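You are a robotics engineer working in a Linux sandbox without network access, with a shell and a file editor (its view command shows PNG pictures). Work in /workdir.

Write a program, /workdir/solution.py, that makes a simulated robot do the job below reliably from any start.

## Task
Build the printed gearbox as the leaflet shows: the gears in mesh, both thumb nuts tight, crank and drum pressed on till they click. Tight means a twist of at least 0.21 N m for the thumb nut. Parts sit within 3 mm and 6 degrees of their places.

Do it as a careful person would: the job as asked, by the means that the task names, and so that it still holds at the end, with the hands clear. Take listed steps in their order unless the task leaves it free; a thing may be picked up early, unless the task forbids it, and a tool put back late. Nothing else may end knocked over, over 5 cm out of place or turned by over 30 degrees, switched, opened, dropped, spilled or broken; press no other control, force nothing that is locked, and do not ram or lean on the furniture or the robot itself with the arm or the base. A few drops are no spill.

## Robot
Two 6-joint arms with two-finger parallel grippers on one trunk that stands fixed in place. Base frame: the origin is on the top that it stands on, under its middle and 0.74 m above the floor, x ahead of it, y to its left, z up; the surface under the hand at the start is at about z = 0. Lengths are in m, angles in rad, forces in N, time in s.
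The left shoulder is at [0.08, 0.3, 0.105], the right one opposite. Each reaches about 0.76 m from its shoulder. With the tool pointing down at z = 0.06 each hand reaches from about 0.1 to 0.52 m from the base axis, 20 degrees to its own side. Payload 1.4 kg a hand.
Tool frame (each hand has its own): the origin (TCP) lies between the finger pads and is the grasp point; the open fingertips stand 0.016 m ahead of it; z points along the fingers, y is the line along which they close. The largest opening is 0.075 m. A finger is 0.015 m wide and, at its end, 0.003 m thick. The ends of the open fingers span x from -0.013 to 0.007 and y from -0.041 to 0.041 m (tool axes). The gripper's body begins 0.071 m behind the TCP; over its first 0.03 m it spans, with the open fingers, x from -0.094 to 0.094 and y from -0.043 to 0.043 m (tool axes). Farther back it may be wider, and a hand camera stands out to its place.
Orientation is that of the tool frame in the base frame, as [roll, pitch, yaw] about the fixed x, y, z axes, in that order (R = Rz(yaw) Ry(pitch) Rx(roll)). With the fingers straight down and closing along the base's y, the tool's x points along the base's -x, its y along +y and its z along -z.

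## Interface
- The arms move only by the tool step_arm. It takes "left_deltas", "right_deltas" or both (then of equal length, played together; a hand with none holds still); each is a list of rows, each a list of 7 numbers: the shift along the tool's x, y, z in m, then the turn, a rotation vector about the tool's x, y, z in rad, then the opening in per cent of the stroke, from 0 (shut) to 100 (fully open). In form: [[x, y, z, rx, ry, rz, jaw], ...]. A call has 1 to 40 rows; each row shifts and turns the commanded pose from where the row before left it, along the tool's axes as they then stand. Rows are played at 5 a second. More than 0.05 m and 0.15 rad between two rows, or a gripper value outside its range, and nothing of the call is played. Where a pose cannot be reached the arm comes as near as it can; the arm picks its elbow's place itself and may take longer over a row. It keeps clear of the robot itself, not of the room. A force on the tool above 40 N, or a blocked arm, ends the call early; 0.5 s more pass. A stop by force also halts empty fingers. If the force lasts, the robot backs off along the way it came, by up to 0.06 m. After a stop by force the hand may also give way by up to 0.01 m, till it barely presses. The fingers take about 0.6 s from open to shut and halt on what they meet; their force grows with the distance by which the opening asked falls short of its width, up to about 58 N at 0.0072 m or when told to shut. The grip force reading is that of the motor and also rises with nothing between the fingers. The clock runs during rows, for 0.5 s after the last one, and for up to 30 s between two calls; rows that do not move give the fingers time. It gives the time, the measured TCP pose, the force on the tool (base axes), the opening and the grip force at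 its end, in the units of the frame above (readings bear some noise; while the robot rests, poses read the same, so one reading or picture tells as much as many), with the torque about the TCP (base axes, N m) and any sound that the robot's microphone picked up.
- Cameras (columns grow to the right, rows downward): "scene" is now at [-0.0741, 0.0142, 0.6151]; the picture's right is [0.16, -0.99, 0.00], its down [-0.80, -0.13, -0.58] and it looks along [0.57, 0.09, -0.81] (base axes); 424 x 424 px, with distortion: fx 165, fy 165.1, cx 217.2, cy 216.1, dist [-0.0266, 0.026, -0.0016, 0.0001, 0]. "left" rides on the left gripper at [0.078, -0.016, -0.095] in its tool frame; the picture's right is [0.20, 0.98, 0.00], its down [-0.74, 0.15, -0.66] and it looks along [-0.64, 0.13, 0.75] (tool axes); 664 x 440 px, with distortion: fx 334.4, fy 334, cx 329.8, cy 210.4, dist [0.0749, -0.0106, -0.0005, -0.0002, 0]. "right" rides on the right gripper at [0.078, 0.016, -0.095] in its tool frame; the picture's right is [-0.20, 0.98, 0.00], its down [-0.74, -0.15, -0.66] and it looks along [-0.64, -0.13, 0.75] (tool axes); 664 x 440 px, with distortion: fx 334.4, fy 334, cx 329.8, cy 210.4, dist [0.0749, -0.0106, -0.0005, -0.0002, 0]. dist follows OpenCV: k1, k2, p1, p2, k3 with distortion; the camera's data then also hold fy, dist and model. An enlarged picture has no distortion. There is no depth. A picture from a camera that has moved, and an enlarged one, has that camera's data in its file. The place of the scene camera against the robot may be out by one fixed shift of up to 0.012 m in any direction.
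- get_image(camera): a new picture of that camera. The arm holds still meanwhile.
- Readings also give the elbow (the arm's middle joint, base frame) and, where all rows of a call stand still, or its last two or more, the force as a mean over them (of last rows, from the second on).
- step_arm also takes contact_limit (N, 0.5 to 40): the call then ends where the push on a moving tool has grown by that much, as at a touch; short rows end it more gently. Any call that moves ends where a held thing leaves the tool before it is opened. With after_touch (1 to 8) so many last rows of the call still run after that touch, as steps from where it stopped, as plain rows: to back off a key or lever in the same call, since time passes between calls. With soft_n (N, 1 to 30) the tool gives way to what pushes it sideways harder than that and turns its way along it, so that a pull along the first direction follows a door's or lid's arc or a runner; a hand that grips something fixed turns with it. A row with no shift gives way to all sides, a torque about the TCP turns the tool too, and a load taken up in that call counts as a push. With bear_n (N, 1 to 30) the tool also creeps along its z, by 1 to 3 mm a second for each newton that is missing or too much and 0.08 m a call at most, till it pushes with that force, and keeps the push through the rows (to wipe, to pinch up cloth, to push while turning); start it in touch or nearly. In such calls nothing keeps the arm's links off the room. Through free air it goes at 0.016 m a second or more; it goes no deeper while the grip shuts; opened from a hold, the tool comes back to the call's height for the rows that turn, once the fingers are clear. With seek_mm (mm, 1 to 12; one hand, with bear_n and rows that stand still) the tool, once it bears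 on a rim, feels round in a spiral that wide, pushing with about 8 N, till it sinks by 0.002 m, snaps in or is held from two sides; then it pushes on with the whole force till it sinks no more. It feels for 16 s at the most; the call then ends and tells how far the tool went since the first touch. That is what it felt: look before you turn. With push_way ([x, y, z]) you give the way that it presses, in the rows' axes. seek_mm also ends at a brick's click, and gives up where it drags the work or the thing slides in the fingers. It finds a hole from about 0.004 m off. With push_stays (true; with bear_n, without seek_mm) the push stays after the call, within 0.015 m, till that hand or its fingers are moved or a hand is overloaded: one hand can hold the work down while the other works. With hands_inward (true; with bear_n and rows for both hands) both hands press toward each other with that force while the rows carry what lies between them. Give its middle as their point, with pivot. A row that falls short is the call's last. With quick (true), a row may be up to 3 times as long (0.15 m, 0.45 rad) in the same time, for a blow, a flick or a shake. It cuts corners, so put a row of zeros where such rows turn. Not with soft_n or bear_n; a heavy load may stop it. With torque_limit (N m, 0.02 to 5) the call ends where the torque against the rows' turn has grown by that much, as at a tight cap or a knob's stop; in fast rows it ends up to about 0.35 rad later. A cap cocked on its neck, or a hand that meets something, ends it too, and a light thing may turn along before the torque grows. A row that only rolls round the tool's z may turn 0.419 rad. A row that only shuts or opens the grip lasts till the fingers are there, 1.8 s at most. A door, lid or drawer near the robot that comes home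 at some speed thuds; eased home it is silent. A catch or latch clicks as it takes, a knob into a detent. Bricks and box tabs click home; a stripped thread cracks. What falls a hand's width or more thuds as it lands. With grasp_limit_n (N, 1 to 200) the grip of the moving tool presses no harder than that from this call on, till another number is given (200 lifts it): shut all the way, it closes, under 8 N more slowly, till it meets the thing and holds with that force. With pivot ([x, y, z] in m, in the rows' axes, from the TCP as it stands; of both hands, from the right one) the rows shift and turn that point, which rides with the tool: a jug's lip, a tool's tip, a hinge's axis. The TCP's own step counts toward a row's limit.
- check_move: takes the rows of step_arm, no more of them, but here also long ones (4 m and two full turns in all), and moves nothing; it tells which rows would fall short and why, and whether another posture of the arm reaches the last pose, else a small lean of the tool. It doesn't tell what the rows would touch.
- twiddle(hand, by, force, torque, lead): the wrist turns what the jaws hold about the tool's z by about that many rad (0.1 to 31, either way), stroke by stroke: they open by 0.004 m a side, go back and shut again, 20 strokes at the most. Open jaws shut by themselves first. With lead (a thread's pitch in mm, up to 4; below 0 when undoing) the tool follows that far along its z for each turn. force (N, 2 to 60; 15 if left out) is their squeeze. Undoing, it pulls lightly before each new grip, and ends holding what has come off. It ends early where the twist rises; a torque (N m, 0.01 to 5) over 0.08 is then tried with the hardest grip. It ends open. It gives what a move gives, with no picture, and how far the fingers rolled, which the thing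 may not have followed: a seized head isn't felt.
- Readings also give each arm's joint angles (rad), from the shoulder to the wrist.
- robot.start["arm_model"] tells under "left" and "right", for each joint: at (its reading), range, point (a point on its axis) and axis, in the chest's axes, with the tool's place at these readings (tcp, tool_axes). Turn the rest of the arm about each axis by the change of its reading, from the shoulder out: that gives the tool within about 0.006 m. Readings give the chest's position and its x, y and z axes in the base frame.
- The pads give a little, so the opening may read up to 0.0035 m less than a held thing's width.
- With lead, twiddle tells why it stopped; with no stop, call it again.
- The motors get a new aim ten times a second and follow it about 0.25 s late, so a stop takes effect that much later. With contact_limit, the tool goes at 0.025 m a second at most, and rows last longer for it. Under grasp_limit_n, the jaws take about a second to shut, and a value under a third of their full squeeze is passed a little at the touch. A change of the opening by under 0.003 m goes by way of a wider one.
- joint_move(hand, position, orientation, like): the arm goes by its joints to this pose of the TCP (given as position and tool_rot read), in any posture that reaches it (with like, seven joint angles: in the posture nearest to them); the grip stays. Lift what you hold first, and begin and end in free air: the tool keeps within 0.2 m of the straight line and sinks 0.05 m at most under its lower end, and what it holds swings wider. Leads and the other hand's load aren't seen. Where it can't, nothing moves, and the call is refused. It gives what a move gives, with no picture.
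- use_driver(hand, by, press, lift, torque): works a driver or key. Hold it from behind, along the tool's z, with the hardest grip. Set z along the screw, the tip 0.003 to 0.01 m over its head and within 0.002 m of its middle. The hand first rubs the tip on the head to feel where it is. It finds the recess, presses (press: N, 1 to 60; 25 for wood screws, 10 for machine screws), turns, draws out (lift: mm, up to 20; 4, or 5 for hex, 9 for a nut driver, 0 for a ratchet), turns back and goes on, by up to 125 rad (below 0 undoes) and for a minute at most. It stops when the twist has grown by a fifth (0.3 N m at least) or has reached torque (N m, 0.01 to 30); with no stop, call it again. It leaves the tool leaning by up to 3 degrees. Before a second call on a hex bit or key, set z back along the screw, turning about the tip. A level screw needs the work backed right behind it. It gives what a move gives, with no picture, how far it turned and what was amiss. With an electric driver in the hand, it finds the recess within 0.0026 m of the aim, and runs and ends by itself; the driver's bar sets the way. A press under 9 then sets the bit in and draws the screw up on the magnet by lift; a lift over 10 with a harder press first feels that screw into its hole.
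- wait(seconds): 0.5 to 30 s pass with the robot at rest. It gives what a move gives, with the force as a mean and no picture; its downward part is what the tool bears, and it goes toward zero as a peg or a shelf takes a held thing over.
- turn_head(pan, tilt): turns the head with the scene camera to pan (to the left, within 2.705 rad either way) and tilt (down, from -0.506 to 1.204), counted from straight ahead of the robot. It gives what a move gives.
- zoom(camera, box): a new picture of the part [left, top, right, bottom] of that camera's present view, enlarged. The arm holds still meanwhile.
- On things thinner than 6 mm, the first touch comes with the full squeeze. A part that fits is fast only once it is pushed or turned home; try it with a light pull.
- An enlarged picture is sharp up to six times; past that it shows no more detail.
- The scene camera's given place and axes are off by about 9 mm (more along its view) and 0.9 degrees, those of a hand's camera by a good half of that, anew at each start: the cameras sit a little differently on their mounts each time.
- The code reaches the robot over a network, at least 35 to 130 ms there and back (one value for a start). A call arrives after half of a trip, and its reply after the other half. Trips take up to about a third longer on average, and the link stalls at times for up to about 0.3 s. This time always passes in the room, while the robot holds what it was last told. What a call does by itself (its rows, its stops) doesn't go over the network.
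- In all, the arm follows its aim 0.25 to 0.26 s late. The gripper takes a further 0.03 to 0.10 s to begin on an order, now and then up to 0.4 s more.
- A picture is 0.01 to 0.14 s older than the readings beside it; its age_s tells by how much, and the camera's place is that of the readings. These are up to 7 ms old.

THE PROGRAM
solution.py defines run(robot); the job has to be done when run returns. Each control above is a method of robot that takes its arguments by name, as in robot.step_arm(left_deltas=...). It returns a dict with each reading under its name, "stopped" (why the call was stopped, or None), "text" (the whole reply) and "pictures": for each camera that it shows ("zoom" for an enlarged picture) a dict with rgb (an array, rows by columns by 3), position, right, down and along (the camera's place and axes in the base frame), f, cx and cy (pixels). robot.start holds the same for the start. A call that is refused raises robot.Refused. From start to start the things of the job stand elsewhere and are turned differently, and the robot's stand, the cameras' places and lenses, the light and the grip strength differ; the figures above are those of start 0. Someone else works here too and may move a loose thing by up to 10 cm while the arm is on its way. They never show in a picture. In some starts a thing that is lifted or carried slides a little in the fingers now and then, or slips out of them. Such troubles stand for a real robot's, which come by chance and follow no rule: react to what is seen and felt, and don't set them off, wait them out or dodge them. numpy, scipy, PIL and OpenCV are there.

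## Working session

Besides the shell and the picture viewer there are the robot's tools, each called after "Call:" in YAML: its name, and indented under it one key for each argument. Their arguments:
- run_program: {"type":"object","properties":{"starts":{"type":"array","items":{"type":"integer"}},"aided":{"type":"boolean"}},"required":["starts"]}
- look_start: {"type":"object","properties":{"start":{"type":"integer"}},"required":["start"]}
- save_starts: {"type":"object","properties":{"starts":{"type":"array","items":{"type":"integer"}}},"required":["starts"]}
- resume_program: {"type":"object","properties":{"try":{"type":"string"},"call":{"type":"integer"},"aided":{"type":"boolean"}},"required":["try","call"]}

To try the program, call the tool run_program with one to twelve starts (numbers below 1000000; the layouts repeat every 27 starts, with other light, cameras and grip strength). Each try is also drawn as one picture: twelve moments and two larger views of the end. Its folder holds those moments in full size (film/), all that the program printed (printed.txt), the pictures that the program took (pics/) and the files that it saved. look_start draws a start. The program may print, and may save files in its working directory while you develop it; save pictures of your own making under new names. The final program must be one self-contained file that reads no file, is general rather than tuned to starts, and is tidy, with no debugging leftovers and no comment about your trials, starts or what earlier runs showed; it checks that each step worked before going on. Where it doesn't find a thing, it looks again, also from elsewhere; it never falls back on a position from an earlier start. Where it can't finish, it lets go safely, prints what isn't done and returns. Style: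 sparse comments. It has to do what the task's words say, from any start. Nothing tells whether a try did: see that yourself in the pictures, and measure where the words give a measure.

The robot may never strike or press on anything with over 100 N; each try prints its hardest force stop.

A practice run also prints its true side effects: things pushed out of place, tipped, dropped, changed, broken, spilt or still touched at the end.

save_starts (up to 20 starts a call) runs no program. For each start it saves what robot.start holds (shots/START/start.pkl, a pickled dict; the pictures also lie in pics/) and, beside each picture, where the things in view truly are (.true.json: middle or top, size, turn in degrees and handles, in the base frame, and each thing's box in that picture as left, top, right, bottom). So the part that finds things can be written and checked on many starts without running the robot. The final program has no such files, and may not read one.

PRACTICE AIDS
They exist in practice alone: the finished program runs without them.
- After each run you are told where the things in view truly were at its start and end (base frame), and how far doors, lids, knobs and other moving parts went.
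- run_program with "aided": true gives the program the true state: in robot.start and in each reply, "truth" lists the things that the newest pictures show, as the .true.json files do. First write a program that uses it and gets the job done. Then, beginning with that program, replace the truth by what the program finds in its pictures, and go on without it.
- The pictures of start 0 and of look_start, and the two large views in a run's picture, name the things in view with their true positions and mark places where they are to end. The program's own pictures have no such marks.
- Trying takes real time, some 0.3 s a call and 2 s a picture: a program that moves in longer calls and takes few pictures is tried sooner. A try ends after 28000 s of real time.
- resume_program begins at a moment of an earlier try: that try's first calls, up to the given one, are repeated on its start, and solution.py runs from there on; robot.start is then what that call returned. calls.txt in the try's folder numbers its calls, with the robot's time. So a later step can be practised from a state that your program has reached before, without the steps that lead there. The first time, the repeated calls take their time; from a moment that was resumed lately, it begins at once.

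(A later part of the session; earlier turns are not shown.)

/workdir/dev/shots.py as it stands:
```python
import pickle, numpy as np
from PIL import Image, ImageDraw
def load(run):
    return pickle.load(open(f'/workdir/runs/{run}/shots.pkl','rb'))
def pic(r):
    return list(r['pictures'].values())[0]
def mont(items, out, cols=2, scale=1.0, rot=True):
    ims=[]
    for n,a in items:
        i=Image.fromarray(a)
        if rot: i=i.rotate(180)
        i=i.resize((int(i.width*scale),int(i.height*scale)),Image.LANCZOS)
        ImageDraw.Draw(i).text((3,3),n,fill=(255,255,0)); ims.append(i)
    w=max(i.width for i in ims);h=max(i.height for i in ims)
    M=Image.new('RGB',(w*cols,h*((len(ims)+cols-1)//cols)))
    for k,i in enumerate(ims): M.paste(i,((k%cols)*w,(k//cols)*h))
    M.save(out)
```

```bash
cd /workdir; cat src/i_job.py
```

```text
WHEELS, PINION_PHASE = ('double gear', 'output gear'), {'input pinion': 0., 'double gear': 9 * DEG}
SNAPPING = ('crank', 'winding drum')
RELAY = 5.
# How a part may be let go over the table: its lean and its height.
RELEASES = [*product((0, 6, 13, 20, 28, 38, 48, 58, 72), [0]), (58, 12), (72, 12), (72, 24), *product((90, 97, 103, 120, 140, 160), [0])]
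# after: what it costs to bring the part to its seat in each of the grasps.
Plan = namedtuple('Plan', 'cost arm part hold tilt way after')


def lift_of(step):
    """How far above its seat a part first meets what it goes on."""
    return (68 if step.kind in ('cover', *SNAPPING) else TOPS[step.spot]) - step.height


class Picker(Surveyor):
    """Takes parts from the table."""

    def driver(self):
        return [Part('input pinion', np.eye(4)), *[part for part in self.built if part.kind in PINION_PHASE]][-1]

    def step_of(self, kind):
        return next(step for step in STEPS[len(self.built):] if step.kind == kind)

    def seat_poses(self, step):
        spins = {'cover': np.array([0, np.pi]), 'crank': np.zeros(1)}.get(step.kind, YAWS)
        if step.kind in WHEELS:
            # A gap of the wheel has to face a tooth of the pinion that drives it.
            spins = (9 + 18 * np.arange(20)) * DEG - (yaw_of(self.driver().T) + PINION_PHASE[self.driver().kind]) / 2
        return self.base @ flat(*SPOTS.get(step.spot, (0, 0)), step.height, spins)

    def pick_costs(self, arm, part, hold, tilt):
        """Ways down to a part, each as the grasp and two poses above it, and their costs."""
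        G, righting = rescue_grasps(part, hold, tilt) if part.needs_rescue else (part.T @ grasps(part.kind, tilt), 0)
        top = np.ptp(apply(part.T, SHAPES[part.kind].vertices)[:, 2]) - (1.5 if part.needs_rescue else hold.height)
        ways = np.stack([G @ flat(0, 0, -back) for back in (0, top / 2 + 4, top + 22)], 1)
        costs = self.costs(arm, ways, self.obstacles(arm, part), part.opening(hold))
        if part.needs_rescue:
            balls, body = hand_balls(hold.width + 3, arm.mount), [block(flat(x, 0), 0, 0, r, z, 0) for x, r, z in COLUMNS[part.kind]]
            costs[clearance(body, apply(inv(part.T) @ ways[:, :2], balls[:, :3]), balls[:, 3]).min(1) < -1] = np.inf
            lean = np.maximum(np.maximum(righting / DEG - 50, (-62 if part.kind in WHEELS else -38) - righting / DEG), 0)
            costs += np.abs(righting) * 2 + lean / 10 + 8 * np.searchsorted(FALLS[part.kind][:2], lean) + part.holds(tilt).index(hold)
        return ways, costs

    def place_costs(self, arm, grasp, step):
        seats, lift = self.seat_poses(step), lift_of(step) + 11
        ways = np.stack([shifted(seats @ grasp, UP * up) for up in (3.5, lift / 2, lift)], 1)
        cost = self.costs(arm, ways, self.obstacles(arm), HOLDS[step.kind].width + 8)
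        cost += 2 * (1 - self.view_of_base(arm, ways[:, 2])) ** 2
        tilt = lean_of(-grasp)
        return seats, ways, cost + np.exp((tilt / DEG - 26) / 4) + 2 * RELAY * (tilt > STEEP and step.kind in STEEP_HOLDS)

    def onward(self, arm, step, tilt):
        """What it costs to bring a part to its seat in each grasp, at worst by way of the table."""
        tried = grasps(step.kind, tilt)[:None if step.kind == 'crank' and abs(tilt) < STEEP else 1]
        return np.minimum([self.place_costs(arm, grasp, step)[2].min() for grasp in tried], RELAY) + 5 * tilt ** 2

    def plan(self, parts, step, onward):
        """The easiest pick of one of the parts; onward keeps what has been worked out."""
        best = Plan(np.inf, *[None] * 6)
        for tilt, arm, part in product(TILTS, self.arms, parts):
            if not part.needs_rescue and 5 * tilt ** 2 < best.cost and (arm, tilt) not in onward:
                onward[arm, tilt] = self.onward(arm, step, tilt)
            after = RELAY if part.needs_rescue else onward.get((arm, tilt), np.inf)
            for hold in part.holds(tilt) * int(np.min(after) < best.cost):
                ways, costs = self.pick_costs(arm, part, hold, tilt)
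                costs += after
                if costs.min() < best.cost:
                    best = Plan(costs.min(), arm, part, hold, tilt, ways[costs.argmin()], after)
        return best

    def clearing(self, parts, step, cost):
        """The pick of another loose part, if taking it away makes one of these much easier to get."""
        apart = lambda other: min(clearance(blocks_of(other.kind, other.T), part.middle[None] * (1, 1, 0), 0) for part in parts)
        loose, near = self.loose, sorted((other for other in self.loose if other not in parts and apart(other) < 70), key=apart)
        self.loose = [other for other in loose if other not in near]
        gain = cost - self.plan(parts, step, {}).cost if near else 0
        self.loose = loose
        plans = (self.plan([other], self.step_of(other.kind), {}) for other in near if gain > 10)
        return next((plan for plan in plans if plan.cost < 16), None)

    def pushes(self, arm, part):
        """Ways for the shut fingers to push a part into the open, each as the poses above, behind and past it, and their costs."""
        R = np.concatenate([tool_down(YAWS[::2, None], tilt) @ rot((side, 0, 0)) for tilt, side in product(np.arange(-.6, .9, .2), (-.4, 0, .4))])
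        around, corners = self.obstacles(self.arms[0], part) + self.obstacles(self.arms[1], part), apply(part.T, SHAPES[part.kind].vertices)
        for ahead in rot(UP * YAWS[::2, None])[:, 0]:
            room = [clearance(around, (part.middle + ahead * way)[None], 0) for way in (0, 20, 45)]
            if room[1] > room[0] - 1 and room[2] > room[0] + 4:
                tip = part.middle + ahead * (((corners - part.middle) @ ahead).min() - 9)
                behind = pose((*tip[:2], underside(part.kind, part.T) + 3.5) + np.outer(np.abs(R[:, 2, :2]) @ (7, 3), UP) - R @ (0, 0, 16), R)
                ways = np.stack([behind @ flat(0, 0, -np.ptp(corners[:, 2]) - 15), behind, shifted(behind, ahead * 54)], 1)
                costs = self.costs(arm, ways[:, :2], self.obstacles(arm), 1) + 12 * np.exp((room[0] - room[2]) / 15)
                ok = costs < 30
                if ok.any():
                    costs[ok] += self.costs(arm, np.stack([ways[ok, 1:].mean(1), ways[ok, 2]], 1), self.obstacles(arm, part), 1)
                    yield costs[ok].min(), arm, part, ways[ok][costs[ok].argmin()]

    def nudge(self, parts):
        """Pushes one of these parts, which the fingers cannot get around, into the open if there is a way to."""
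        pushes = [push for arm, part in product(self.arms, parts) for push in self.pushes(arm, part) if push[0] < 40]
        if pushes:
            _, arm, part, way = min(pushes, key=lambda push: push[0])
            log('NUDGE', part.kind, arm.name, 'cost', float(_), pz(part.T), 'along', way[2, :3, 3] - way[1, :3, 3], 'lean', lean_of(-way[0]) / DEG)  #DEV
            with self.trying(arm, way[0]):
                arm.opening, before = 40, part.middle
                self.travel(arm, way[0], way[1:])
                self.confirm(arm, part)
                above, behind, past = shifted(way, part.middle - before)
                arm.grip(1)
                arm.line(above, behind, speed=10)
                self.mislay(part, self.loose)
                try:
                    arm.line(past, speed=6, free=False)
                    log('  pushed', apply(arm.T, PAD) - apply(past, PAD), arm.force)  #DEV
                finally:
                    arm.line(behind, above, speed=10, free=False)
                raise Trouble(f'the {part.kind} had to be pushed into the open')

    def confirm(self, arm, part):
        """Makes sure that a part is still about where it was; tells how far off it is."""
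        moved = self.sight_part(arm, part)
        if moved > 25:
            raise NoWay(f'the {part.kind} has been moved')
        return moved

    def fetch(self, step):
        """Picks up a fallen part of this kind, else the one that is easiest to bring to its seat, or first what
        lies in its way. Gives the arm that holds it."""
        for astray in (True, False):
            parts = [part for part in self.loose if part.kind == step.kind and part.astray == astray]
            plan = self.plan(parts, step, {})
            if parts and plan.cost > 20:
                plan = self.clearing(parts, step, min(plan.cost, 99)) or plan
            if plan.cost > 45:
                self.nudge(parts)
            if plan.arm:
                log('STEP', *step[:2], plan.arm.name, 'cost', float(plan.cost), 'tilt', plan.tilt / DEG, plan.hold[:3], pz(plan.part.T), 'ASTRAY' * bool(astray), ('CLEARING ' + plan.part.kind) * (plan.part not in parts))  #DEV
                with self.trying(plan.arm, plan.way[0]):
                    self.pick(*plan)
                return plan.arm
        for part in [part for part in self.loose if part.kind == step.kind]:
            self.mislay(part, self.loose)
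        self.stale = True
        raise Trouble(f'no {step.kind} is in reach')

    def pick(self, cost, arm, part, hold, tilt, way, after):
        kind, blocks, hover = part.kind, self.obstacles(arm, part), arm.chain.solve(way[-1])
        arm.opening = opening = part.opening(hold)
        above = self.rise(arm, hover, blocks)[-1]
        if self.leeway(arm, hover, blocks, opening) < 25 and self.in_view(arm, arm.chain.forward(above), part.middle[None]):
            self.travel(arm, above, way[::-2])
            self.confirm(arm, part)
        self.travel(arm, way[-1], way[:1])
        for look in range(5):
            moved = self.confirm(arm, part)
            ways, costs = self.pick_costs(arm, part, hold, tilt)
            costs += after + 4 * np.linalg.norm(ways[:, 0, :3, :3] - arm.T[:3, :3], axis=(1, 2)) ** 2
            grasp, near, hover = ways[costs.argmin()]
            if costs.min() > 1.4 * cost + 8:
                raise NoWay(f'the {kind} cannot be taken this way')
            if look and moved < 2.5:
                break
            arm.line(hover @ flat(0, 0, 10), speed=15)
        arm.line(near, grasp, speed=10)
        arm.settle(grasp, PAD)
        log('  grasp miss', apply(inv(grasp), apply(arm.T, PAD)) - PAD)  #DEV
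        arm.grip(0)
        log('  gap', float(arm.gap), 'of', hold.width)  #DEV
        if not hold.width - 5 < arm.gap < hold.width + 3:
            arm.grip(opening)
            arm.line(hover, speed=15)
            raise Trouble(f'the fingers missed the {kind}')
        self.loose.remove(part)
        H = inv(arm.T) @ part.T
        H = shifted(H, (0, -apply(H, (hold.x, 0, hold.height))[1], 0))
        arm.held = Part(kind, right_way_up(kind, H, -UP) if kind in REVERSIBLE else H, astray=part.astray)
        arm.line(shifted(arm.T, UP * 4), shifted(arm.T, UP * 30) if part.astray else hover, speed=15)

    def sight_held(self, arm):
        """Finds how the part lies in the fingers; tells whether it was seen."""
        part = arm.held
        view = arm.look(middle_of(part.kind, arm.T @ part.T), SHAPES[part.kind].radius + 12)
        T = arm.T @ part.T
        if part.kind == 'cover':
            fit = fit_plate(view, SHAPES['cover'], T, (2, 3, 1, 3, 1.5, 2))
        else:
            slides = np.array([(0, 0, 0), (0, 0, 4), (0, 0, -4), (0, 0, 8), (0, 0, -8), (4, 0, 0), (-4, 0, 0)]) @ arm.T[:3, :3].T
            fit = locate(view, part.kind, T, (2, 2, 8, 2, 2, 2), 3, slides)
        snap('held', view, fit)  #DEV
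        log('  held', part.kind, 'share', fit.share, 'n', int(fit.count), 'support', fit.support, 'moved', twist(inv(T) @ fit.T) / np.repeat([DEG, 1], 3), 'lean', lean_of(fit.T) / DEG, truth(part.kind, middle_of(part.kind, fit.T)))  #DEV
        if fit.share > .4:
            part.T = inv(arm.T) @ fit.T
        return fit.share > .4

    def rests(self, arm, step):
        """Ways to leave the held part on the table, the best first: cost, how it will lie, and the tool's poses there and above."""
        kind, grasp, blocks = arm.held.kind, inv(arm.held.T), self.obstacles(arm)
        cells, width = self.room.cells(35), min(SHAPES[kind].radius, 42)
        places = flat(0, 0, 0, YAWS[::2]) + pose(cells[:, None]) - np.eye(4)
        spine = apply(places, box(np.linspace(-1, 1, 5) * (SHAPES[kind].radius - width), [0], [4]))
        room, aside = (clearance(things, spine, width) for things in (blocks, BODY + self.room.walls))
        ease = np.min([((np.linalg.norm(cells[:, :2] - other.chain.foot, axis=1) - 290) / 90) ** 2 + self.onward(other, step, 0).min() for other in self.arms], 0)
        ease += (np.maximum(150 - cells[:, 0], 0) / 30) ** 2
        bare = self.room.space(spine).min(-1) - width
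        cramp = 4 * np.exp(-np.abs(room) / 20) + 20 * np.exp(-np.abs(aside) / 25) + 6 * np.exp(-np.abs(bare) / 12)
        ease = np.where((room > 10) & (bare > 10), ease[:, None] + cramp, np.inf)
        best = np.argsort(ease.min(1))[:60]
        places, ease = places[best], ease[best]
        options, askew = [], lean_of(-grasp) / DEG
        pivot = unit(grasp[:3, 1] * (1, 1, 0)) * np.copysign(1, np.cross(UP, grasp[:3, 2]) @ grasp[:3, 1])
        for lean, height in RELEASES:
            fall = np.searchsorted(FALLS[kind][:2], lean)
            risk = lean / 6 + 12 * fall + height / 5
            if (not lean or askew > max(lean, 37)) and not (height and fall) and (len(options) < 8 or risk < options[7][0]):
                released, lying = (resting(kind, rot(pivot * angle * DEG)) for angle in (lean, FALLS[kind][1 + fall] * bool(fall)))
                ways = np.stack([shifted(places @ released @ grasp, UP * lift) for lift in (height, 35)], 2)
                costs = self.costs(arm, ways.reshape(-1, 2, 4, 4), blocks, arm.gap + 10).reshape(ways.shape[:2]) + ease + risk
                options += [(cost.min(), Part(kind, place[cost.argmin()] @ lying, astray=bool(fall)), way[cost.argmin()])
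                            for cost, place, way in zip(costs, places, ways) if cost.min() < np.inf]
                options.sort(key=lambda option: option[0])
        return options[:12]

    def set_down(self, arm):
        """Puts the held part, as nearly upright as may be, on a free patch of the table from where it can be brought to its seat."""
        kind, onward = arm.held.kind, {}
        step = self.step_of(kind)
        options = self.rests(arm, step)
        if not options:
            raise Trouble(f'there is no room for the {kind}')
        _, part, way = min(options, key=lambda option: option[0] + min(self.plan([option[1]], step, onward).cost, 40))
        planned = way[0] @ arm.held.T
        log('SET DOWN', kind, pz(planned), 'cost', float(_), 'tool tilt', lean_of(-way[0]) / DEG, 'will lie', pz(part.T))  #DEV
        with self.trying(arm, way[0]):
            self.travel(arm, way[1], way[:1])
            self.sight_held(arm)
            T = way[0] @ arm.held.T
            T = pose(T[:3, 3], rot(np.clip(np.cross(T[:3, 2], planned[:3, 2]), -.15, .15)) @ T[:3, :3])
            goal = shifted(T, UP * (underside(kind, planned) - underside(kind, T))) @ inv(arm.held.T)
            arm.line(shifted(goal, UP * 8), speed=10)
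            arm.line(shifted(goal, UP * -3), speed=6, free=False)
        self.loose.append(part)
        self.facing[kind] = part.T[:3, 2]
        if lean_of(planned) > 25 * DEG:
            self.mislay(part, self.loose)
        arm.grip(arm.gap + 20)
        arm.line(shifted(arm.T, UP * 3) @ flat(0, 0, -35), speed=15, free=False)

    def holder(self):
        return next((arm for arm in self.arms if arm.held), None)
```

```bash
cd /workdir; cat src/j_build.py
```

```text
# Where a hole may lie from where it was seen.
MISSES = box(np.arange(-4, 4.1, .5), np.arange(-4, 4.1, .5), [0])


def within_play(offsets):
    return np.exp(-(np.linalg.norm(offsets[..., :2], axis=-1) / 1.25) ** 4)


class Job(Picker):
    """Puts the parts on the base."""

    def lacks_click(self, kind):
        return kind in SNAPPING[sum(arm.clicks for arm in self.arms):]

    def place(self, arm, step):
        kind, lift = step.kind, lift_of(step)
        seats, ways, costs = self.place_costs(arm, inv(arm.held.T), step)
        if costs.min() > RELAY + 1 or arm.held.needs_rescue or arm.held.kind != kind:
            return self.set_down(arm)
        seat, way = inv(self.base) @ seats[costs.argmin()], ways[costs.argmin()]
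        lookout, planned = way[2], arm.held.T
        if kind == 'cover':
            sides = np.array([[shifted(way[2], self.base[:3, 1] * side)] for side in (-60, 60)])
            lookout = sides[self.costs(arm, sides, self.obstacles(arm), None).argmin(), 0]
        with self.trying(arm, way[0]):
            self.travel(arm, lookout, way[:1])
            if not self.sight_held(arm):
                self.set_down(arm)
                raise Trouble(f'the {kind} was not well held')
            if np.abs(twist(inv(planned) @ arm.held.T) / (.1, .1, 1, 4, 4, 4)).max() > 1:
                return
            base = self.sight_base(arm, arm.look())
            if kind in WHEELS:
                self.sight_seated(arm, self.driver(), base, [0])
                seat = inv(self.base) @ min(self.seat_poses(step), key=lambda T: abs(yaw_of(inv(self.base @ seat) @ T)))
            DEV['seat'] = seat  #DEV
            held, part, goal = arm.held, Part(kind, seat, step.spot), base @ seat @ inv(arm.held.T)
            try:
                goal = self.insert(arm, goal, lift)
            except Dropped:
                if self.lacks_click(kind):
                    raise
            arm.grip(HOLDS[kind].width + 8)
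            self.built.append(part)
            arm.line(shifted(goal, UP * (lift + 10)), speed=15, free=False)
            arm.regain()
            height = self.check(arm, part, [0, 7, lift])
            if height > 3.8 and kind not in SNAPPING:
                arm.line(shifted(goal, UP * height), speed=10)
                arm.grip(0)
                if abs(arm.gap - HOLDS[kind].width + 1) < 4:
                    arm.held = held
                    self.built.pop()
                else:
                    arm.grip(HOLDS[kind].width + 8)
                    self.mislay(part, self.built)
                arm.line(shifted(goal, UP * (lift + 10)), speed=10, free=False)
                raise Trouble(f'the {kind} does not sit right')
            if kind == 'crank':
                self.straighten(arm, part, goal, apply(goal, held.T[:3, 3]))

    def straighten(self, arm, crank, grasp, hub):
        """Turns the crank back if it has swung from where the leaflet shows it."""
        for _ in range(2):
            swing = yaw_of(crank.T)
            if abs(swing) > 3 * DEG:
                log('  straighten', float(swing / DEG))  #DEV
                arm.line(*(shifted(spun(grasp, hub, -swing), UP * up) for up in (20, 0)), speed=10)
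                try:
                    arm.grip(0)
                    arm.line(grasp, speed=6, free=False)
                finally:
                    arm.grip(HOLDS['crank'].width + 12)
                    arm.line(shifted(grasp, UP * 20), speed=15, free=False)
                crank.T = crank.T @ flat(0, 0, 0, -swing)
                self.check(arm, crank, [0])

    def insert(self, arm, goal, lift):
        """Brings the held part down on its pin. Where it catches, it is lifted and tried a little aside. Gives the tool's pose."""
        kind, tip = arm.held.kind, arm.held.T[:3, 3]
        if kind == 'thumb nut':
            # It sinks too little to go by sight, so the top of the post is felt first.
            aside = shifted(goal, 4.5 * unit(goal[:3, 1] * (1, 1, 0)))
            arm.line(shifted(aside, UP * (lift + 4)), speed=10)
            goal = shifted(goal, UP * np.clip(self.press(arm, aside, -2) - lift, -3, 3))
            arm.line(shifted(aside, UP * (lift + 6)), speed=10, free=False)
        odds = (1 + (MISSES ** 2).sum(1) / 3) ** -2.5
        turns = {'cover': .5, **dict.fromkeys(WHEELS, 4.5)}.get(kind, 0) * DEG * np.array([0, 0, 0, 1, -1, 2, 0, -2, 0, 1, -1, 0, 0])
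        for turn in turns:
            aim = shifted(spun(goal, apply(goal, tip), turn), MISSES[(within_play(MISSES[:, None] - MISSES) @ odds).argmax()])
            arm.line(shifted(aim, UP * (lift + 6)), speed=10)
            arm.line(shifted(aim, UP * (lift + 2.5)), speed=10)
            arm.settle(shifted(aim, UP * (lift + 2.5)), tip, .7, 3)
            tried = apply(arm.T, tip) - apply(goal, tip)
            log('  over', tried, 'aim', apply(aim, tip) - apply(goal, tip), float(turn / DEG))  #DEV
            if DEV.get('aided') and odds.max() == 1: arm.look(); log('  true', truth(kind, middle_of(kind, arm.T @ arm.held.T)), truth('base', middle_of('base', goal @ arm.held.T @ inv(DEV['seat']))))  #DEV
            height = self.lower(arm, aim, lift)
            if height is None and not self.lacks_click(kind):
                return aim
            arm.line(shifted(aim, UP * (lift + 8)), speed=10, free=False)
            if height is None:
                if kind in TUBES:
                    arm.held = Part(kind, turned_over(kind, arm.held.T), astray=True)
                raise Trouble(f'the {kind} does not click')
            odds *= 1 - .9 * within_play(MISSES - tried) * (height > lift - 5)
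        raise Trouble(f'the {kind} does not go on')

    @staticmethod
    def press(arm, goal, level, by=()):
        """Sends the tool down to a level above goal; tells at which height it stands, allowing for the arm's flex."""
        arm.line(*by, shifted(goal, UP * level), speed=6, free=False)
        lag = (apply(arm.T, PAD) - apply(goal, PAD))[2] - level
        log('  lower' if not len(by) else '  twisted', float(level), 'height', float(level + lag + .35 * max(lag, 0)), apply(arm.T, PAD) - apply(goal, PAD), 'F', arm.force)  #DEV
        return level + lag + .35 * max(lag, 0)

    def lower(self, arm, goal, lift):
        """Lets the held part down from just over its pin; gives the height at which it stuck, if it did."""
        kind, seat = arm.held.kind, apply(goal, arm.held.T[:3, 3])
        for k, level in enumerate([*np.arange(lift - 6.5, 3, -12), -2.5]):
            limit = max(level + 3.2, 2.5 if kind == 'thumb nut' else 3.3)
            height = self.press(arm, goal, level)
            if height > limit and k and kind not in ('cover', *SNAPPING):
                swings = spun(shifted(goal, UP * level), seat, np.array([-8, 8] if kind in WHEELS else [-15, 15]) * DEG)
                height = self.press(arm, goal, level, swings[arm.margin(arm.chain.solve(swings)) > .02])
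            if height > limit and not (k and kind in SNAPPING):
                return height
        for depth in (5, 8):
            if self.lacks_click(kind):
                height = self.press(arm, goal, -depth)
        if kind in SNAPPING and not self.lacks_click(kind):
            print(f'The {kind} has clicked.')
        elif height > limit:
            return height

    def sight_seated(self, arm, part, base, heights):
        """How far above its seat a part on the base is seen, if at all. Its turn is noted."""
        T = base @ part.T
        view = arm.look(middle_of(part.kind, T), SHAPES[part.kind].radius + 22)
        if arm.held:
            view.hide(SHAPES[arm.held.kind].hulls, arm.T @ arm.held.T, 6)
        for other in self.built[self.built.index(part) + 1:]:
            view.hide([v for v, *_ in shade(other.kind)], base @ other.T, 3)
        fit = locate(view, part.kind, T, (.6, .6, 10, 1, 1, 3), 3, np.outer(heights, UP))
        snap('seated', view, fit)  #DEV
        log('  seated', part.kind, 'share', fit.share, 'n', int(fit.count), 'off', twist(inv(T) @ fit.T) / np.repeat([DEG, 1], 3), 'yawsd', float(fit.cover[2, 2] ** .5 / DEG), truth(part.kind, middle_of(part.kind, T)))  #DEV
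        if fit.share > .5 and fit.cover[2, 2] < DEG ** 2:
            part.T = part.T @ flat(0, 0, 0, yaw_of(inv(T) @ fit.T))
        if fit.share > .35:
            return (inv(T) @ fit.T)[2, 3]

    def check(self, arm, part, heights):
        """How far above its seat the newest part is. If it is not to be seen, also from elsewhere, it counts as fallen."""
        for roll in (None, .9, -.9):
            with suppress(Trouble):
                base = self.sight_base(arm, arm.look()) if roll is None else self.overlook(arm, 115, part.T[0, 3], roll)
                height = self.sight_seated(arm, part, base, heights)
                if height is not None and (roll is None or height < 3.8):
                    return height
        self.mislay(part, self.built)
        raise Trouble(f'the {part.kind} is not on its seat')

    def strokes(self, arm, nut, tilt):
        """The longest run of grasps, clockwise round a nut, that this arm can pass through, and its cost."""
        seat = self.base @ flat(*SPOTS[nut.spot], 53.5)
        G = spun(seat @ grasps(nut.kind, tilt)[0], seat[:3, 3], np.arange(120) * 6 * DEG)
        costs = np.tile(self.costs(arm, np.stack([G[:60], shifted(G[:60], UP * 28)], 1), self.obstacles(arm, nut), 38), 2)
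        run = max(np.split(np.arange(120), np.nonzero(costs > costs.min() + 2)[0]), key=len)[1:41]
        return (costs[run].mean() + 5 * tilt ** 2 + (12 / len(run)) ** 2 if len(run) > 8 else np.inf), arm, G[run]

    def tighten(self, nut):
        """Screws a nut down stroke by stroke till it is tight."""
        cost, arm, arc = min((self.strokes(arm, nut, tilt) for tilt in TILTS[:8] for arm in self.arms), key=lambda plan: plan[0])
        if cost == np.inf:
            raise Trouble('the thumb nut is out of reach')
        log('TIGHTEN', nut.spot, arm.name, 'cost', float(cost), 'arc', 6 * len(arc), 'tilt', lean_of(-arc[0]) / DEG)  #DEV
        at = np.argmax((self.view_of_base(arm, shifted(arc, UP * 28)) + .1) * np.hanning(len(arc)) ** .2)
        with self.trying(arm, arc[at]):
            arm.opening = 40
            self.travel(arm, shifted(arc[at], UP * 28), arc[at:at + 1])
            arc = self.sight_base(arm, arm.look()) @ inv(self.base) @ arc
            arm.line(shifted(arc[at], UP * 2.5), speed=10)
            first, last = (self.barred(arm, arm.chain.solve(part)) for part in (arc[at::-1], arc[at:]))
            if len(arc) - first - last < 9:
                raise NoWay('the thumb nut cannot be turned from here')
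            try:
                tight = self.screw(arm, arc[first:len(arc) - last], at - first)
            finally:
                arm.grip(38)
                arm.line(shifted(arm.T, UP * 28), speed=15, free=False)
                arm.regain()
            nut.T = flat(*SPOTS[nut.spot], 54)
            if self.check(arm, nut, [0, 3.5, 7]) > 4.2 or not tight:
                raise Trouble('the thumb nut does not screw down')

    def screw(self, arm, arc, at):
        """Makes strokes along the arc; tells whether the nut got tight."""
        idle, turned, limit = [], 0, .24
        while turned < 9 * 360:
            arm.grip(38)
            arm.line(*shifted(arc[at::-1], UP * 2.5), spin=.145)
            arm.grip(0)
            if not 23 < arm.gap < 31:
                log('  nut missed', float(arm.gap), apply(arm.T, PAD) - apply(arc[0], PAD))  #DEV
                break
            try:
                arm.line(*shifted(arc[1:-3], UP * np.linspace(2, 0, len(arc) - 4)[:, None]), spin=.13, free=False, torque_limit=limit)
                idle.append(arm.torque[2])
                at = len(arc) - 4
            except Stopped as stop:
                at = np.linalg.norm((arc - arm.T)[:, :3, :3], axis=(1, 2)).argmin()
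                if 'torque' not in str(stop):
                    raise
                at, tight = self.snug(arm, arc, at, max(.45, np.median(idle or 0) + .35))
                log('  snug', int(turned + 6 * at), DEV.pop('snug', ''))  #DEV
                if tight:
                    print(f'The thumb nut is tight at {arm.torque[2]:.2f} N m.')
                    return True
                limit = min(limit + .05, .4)
            turned += 6 * at
            log('  stroke', int(turned), 'Tz %.2f' % arm.torque[2], 'F', arm.force, 'miss', apply(arm.T, PAD) - apply(arc[at], PAD), 'gap', float(arm.gap))  #DEV
            if np.hypot(*(arm.T - arc[at])[:2, 3]) > 8:
                break
        return False

    @staticmethod
    def snug(arm, arc, at, torque):
        """Turns on by small steps till the twist is there; tells where it ended and whether it is."""
        for at in range(at + 1, min(at + 5, len(arc))):
            for T in between(arc[at - 1], arc[at], 3)[1:]:
                arm.line(T, speed=6, free=False)
                DEV.setdefault('snug', []).append(float(arm.torque[2]))  #DEV
                if arm.torque[2] > torque:
                    return at, True
        return at, False

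    def mount(self, step):
        """Brings a step as far as it goes in one try; tells whether it is done."""
        index = STEPS.index(step)
        if self.stale:
            self.survey()
        for part in [part for part in self.loose if part.kind == step.kind and part.astray and not self.lacks_click(part.kind)]:
            seat = min(self.seat_poses(step), key=lambda T: np.linalg.norm(T - part.T))
            if len(self.built) == index and np.abs((seat - part.T)[:3, 2:] / (.1, 3.5)).max() < 1:
                self.loose.remove(part)
                self.built.append(Part(step.kind, inv(self.base) @ seat, step.spot))
        if len(self.built) == index:
            try:
                self.place(self.holder() or self.fetch(step), step)
            except Dropped as drop:
                self.stale, self.accident = True, drop.place
                raise
        if len(self.built) > index and step.kind == 'thumb nut':
            self.tighten(self.built[-1])
        return len(self.built) > index

    def retire(self):
        """Puts down what is still held and takes the hands clear."""
        arm = self.holder()
        if arm:
            self.set_down(arm)
        for arm in self.arms * bool(self.room):
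            self.travel(arm, SALUTE)


def run(robot):
    robot = Spy(robot)  #DEV
    job, to_do = Job(robot), list(STEPS)
    DEV['job'], DEV['aided'] = job, bool(DEV['truth'])  #DEV
    try:
        job.persist(job.begin)
        while to_do:
            keep_job(job)  #DEV
            job.persist(job.mount, to_do[0])
            del to_do[0]
        print('The gearbox is built.')
    except Trouble as trouble:
        print(f'Given up: {trouble}. Not done:', ', '.join(f'{step.kind} on {step.spot}' for step in to_do))
    try:
        job.persist(job.retire)
    except Trouble as trouble:
        print(f'The hands are not clear: {trouble}.')
    log('DONE' if not to_do else 'FAILED', 'real', time.time() - DEV['start'])  #DEV
    DEV['truth'] = []; job.head.look(apply(job.base, (0, 0, 40)), 170); log('truth', DEV['truth'])  #DEV
```

```bash
cd /workdir; cat dev/t55.py; cat dev/t54.py; ls -la /tmp/t56.pkl; cat dev/lib.py; python3 - <<'E'
import pickle,numpy as np
R=pickle.load(open('/tmp/t56.pkl','rb'))
np.set_printoptions(precision=2,suppress=True)
for name in ('left','right'):
    P=np.array([np.median([r[1][1] for r in row],0) for run,n,row,t in R if n==name])
    print(name,P.mean(0),P.std(0)); w,v=np.linalg.eigh(np.cov(P.T)); print(w**.5); print(v)
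    print(sorted(round(float(min(r[1][0] for r in row)),2) for run,n,row,t in R if n==name)[:10])
E
```

```text
from lib import *
import re
def views(run):
    out={'left':[],'right':[]}
    for l in open(f'/workdir/runs/{run}/log.txt'):
        m=re.match(r'\[(\d+) \d+s\]   base (left|right)',l)
        if m and int(m[1]) not in out[m[2]]: out[m[2]].append(int(m[1]))
        if 'STEP' in l: break
    return out
def prep(job,run,n,name):
    arm=job.arms[name=='right']; p=raw(run,n)['pictures']['zoom']; v=View(p,np.float32(arm.table)); v.camera=arm.mount
    v.hide([PALM],np.eye(4),25); return v
SH=Shape([(v,'black',False) for v in fingers(74.9)])
if __name__=='__main__':
  ims=[]
  for run,name in [('041_start103','left'),('041_start108','right'),('044_start114','right'),('044_start120','right'),('045_start131','right'),('045_start132','left'),('048_start136','right'),('048_start141','right'),('048_start142','left'),('048_start144','right')]:
    job=load_job(run,0); print(run,name)
    for k,n in enumerate(views(run)[name][:3]):
        v=prep(job,run,n,name)
        fit=max((Fit(v,SH,np.eye(4),(.5,.5,.5,4,4,4),r) for r in (24,12)),key=lambda f:f.count)
        print('   ',n,'%.2f'%fit.share,int(fit.count),twist(fit.T)/np.repeat([DEG,1],3))
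        if k==0: ims.append(cv2.resize(show(v,[fit]),None,fx=.6,fy=.6))
  ims+= [ims[0]*0]*2
  cv2.imwrite('/workdir/pics/a.png',np.vstack([np.hstack(ims[i:i+3]) for i in range(0,12,3)])[...,::-1])
from lib import *
for d in sorted(glob.glob('/workdir/runs/04[1458]*')):
    run=os.path.basename(d)
    try: job=load_job(run,0)
    except Exception as e: print(run,e); continue
    c=job.calibration; sd=np.sqrt(np.diag(c.cover))
    print(run,'L',c.x[3:6],sd[3:6],'R',c.x[18:21],sd[18:21], '<<<' if max(sd[4],sd[19])>1.2 else '')
-rw-r--r-- 1 agent agent 79549 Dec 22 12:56 /tmp/t56.pkl
import os, glob
os.environ['OMP_NUM_THREADS']='1'; os.environ['OPENBLAS_NUM_THREADS']='1'
for _f in sorted(glob.glob('/workdir/src/[a-y]_*.py')): exec(compile(open(_f).read(), _f, 'exec'))
from shots import load, pic, mont
import pickle, time, sys
np.set_printoptions(precision=2, suppress=True, linewidth=200)
RUNS=['007_start1','007_start6','007_start8','008_start3','008_start12','008_start13','008_start16']
def show(view, fits, scale=1, crop=None, gamma=.7):
    im = cv2.resize((255*(view.rgb/255.)**gamma).astype(np.uint8), None, fx=scale, fy=scale, interpolation=cv2.INTER_CUBIC)
    b = cv2.resize(view.blind, im.shape[1::-1]) > 0; im[b] = im[b] * .7 + np.array([50, 0, 0])
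    allp=[]
    for f in fits:
        if not hasattr(f, 'X'): continue
        P = view.pixel(apply(f.T, f.X)); allp.append(P)
        for p, m, w, c in zip(P, f.miss, f.weight, f.colour):
            col = (255, 0, 0) if abs(m) > 1.2 or w < .2 else (0, 255, 255) if c >= 0 else (255, 255, 0)
            x, y = np.round((p + .5) * scale - .5).astype(int); im[max(y,0):y + 2, max(x,0):x + 2] = col
    if crop and allp:
        P = np.vstack(allp) * scale; c = (P.min(0) + P.max(0)) / 2
        im = cv2.getRectSubPix(im, (crop, crop), (float(int(c[0])), float(int(c[1]))))
    return im
def undist(p):
    if 'dist' not in p: return p
    K=np.array([[p['f'],0,p['cx']],[0,p['fy'],p['cy']],[0,0,1]]);K2=K.copy();K2[1,1]=p['f']
    q={k:v for k,v in p.items() if k!='dist'}; q['rgb']=cv2.undistort(p['rgb'],K,np.array(p['dist'],float),None,K2); return q
def raw(run, n):
    r = pickle.load(open(f'/workdir/runs/{run}/raw/{n:03d}.pkl', 'rb')); p = r['pictures']; p['rgb'] = cv2.imdecode(p['rgb'], 1); r['pictures'] = {'zoom': p}; return r
def load_job(run, call=None):
    class R: start=pickle.load(open('/workdir/shots/0/start.pkl','rb'))
    class U(pickle.Unpickler):
        def persistent_load(s, k): return R if k == 'spy' else globals().get(k, Job)
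    fs=sorted(glob.glob(f'/workdir/runs/{run}/keep/*_job.pkl')); ns=[int(f.split('/')[-1][:3]) for f in fs]
    k=max([i for i,n in enumerate(ns) if call is None or n<=call] or [0])
    return U(open(fs[k],'rb')).load()
def hand_view(job, run, n, name):
    p=raw(run,n)['pictures']['zoom']; arm=job.arms[name=='right']
    q=arm.chain.solve(camera_of(p)@inv(arm.mount)); arm.angles=q; arm.slack=0*q; v=View(p,np.float32(arm.table)); v.camera=arm.camera
    return arm,v
def log(*a): pass
def snap(*a): pass
def truth(*a): return ''
def pz(T): return '(%.1f %.1f %.1f yaw %.1f lean %.1f)' % (*T[:3, 3], yaw_of(T) / DEG, lean_of(T) / DEG)
DEV={}
def wrap(a, period=2*np.pi): return (a + period / 2) % period - period / 2
left [-2.31  0.17  4.52] [4.62 2.8  4.69]
[2.76 3.39 5.76]
[[ 0.01  0.72 -0.69]
 [-0.99  0.12  0.11]
 [ 0.17  0.68  0.72]]
[0.66, 0.66, 0.69, 0.7, 0.71, 0.72, 0.72, 0.72, 0.72, 0.73]
right [-3.04 -0.79  5.38] [4.99 3.4  5.17]
[2.99 3.73 6.45]
[[ 0.57  0.46 -0.69]
 [ 0.66 -0.75  0.04]
 [ 0.5   0.48  0.72]]
[0.63, 0.65, 0.66, 0.67, 0.67, 0.68, 0.71, 0.72, 0.72, 0.72]
```

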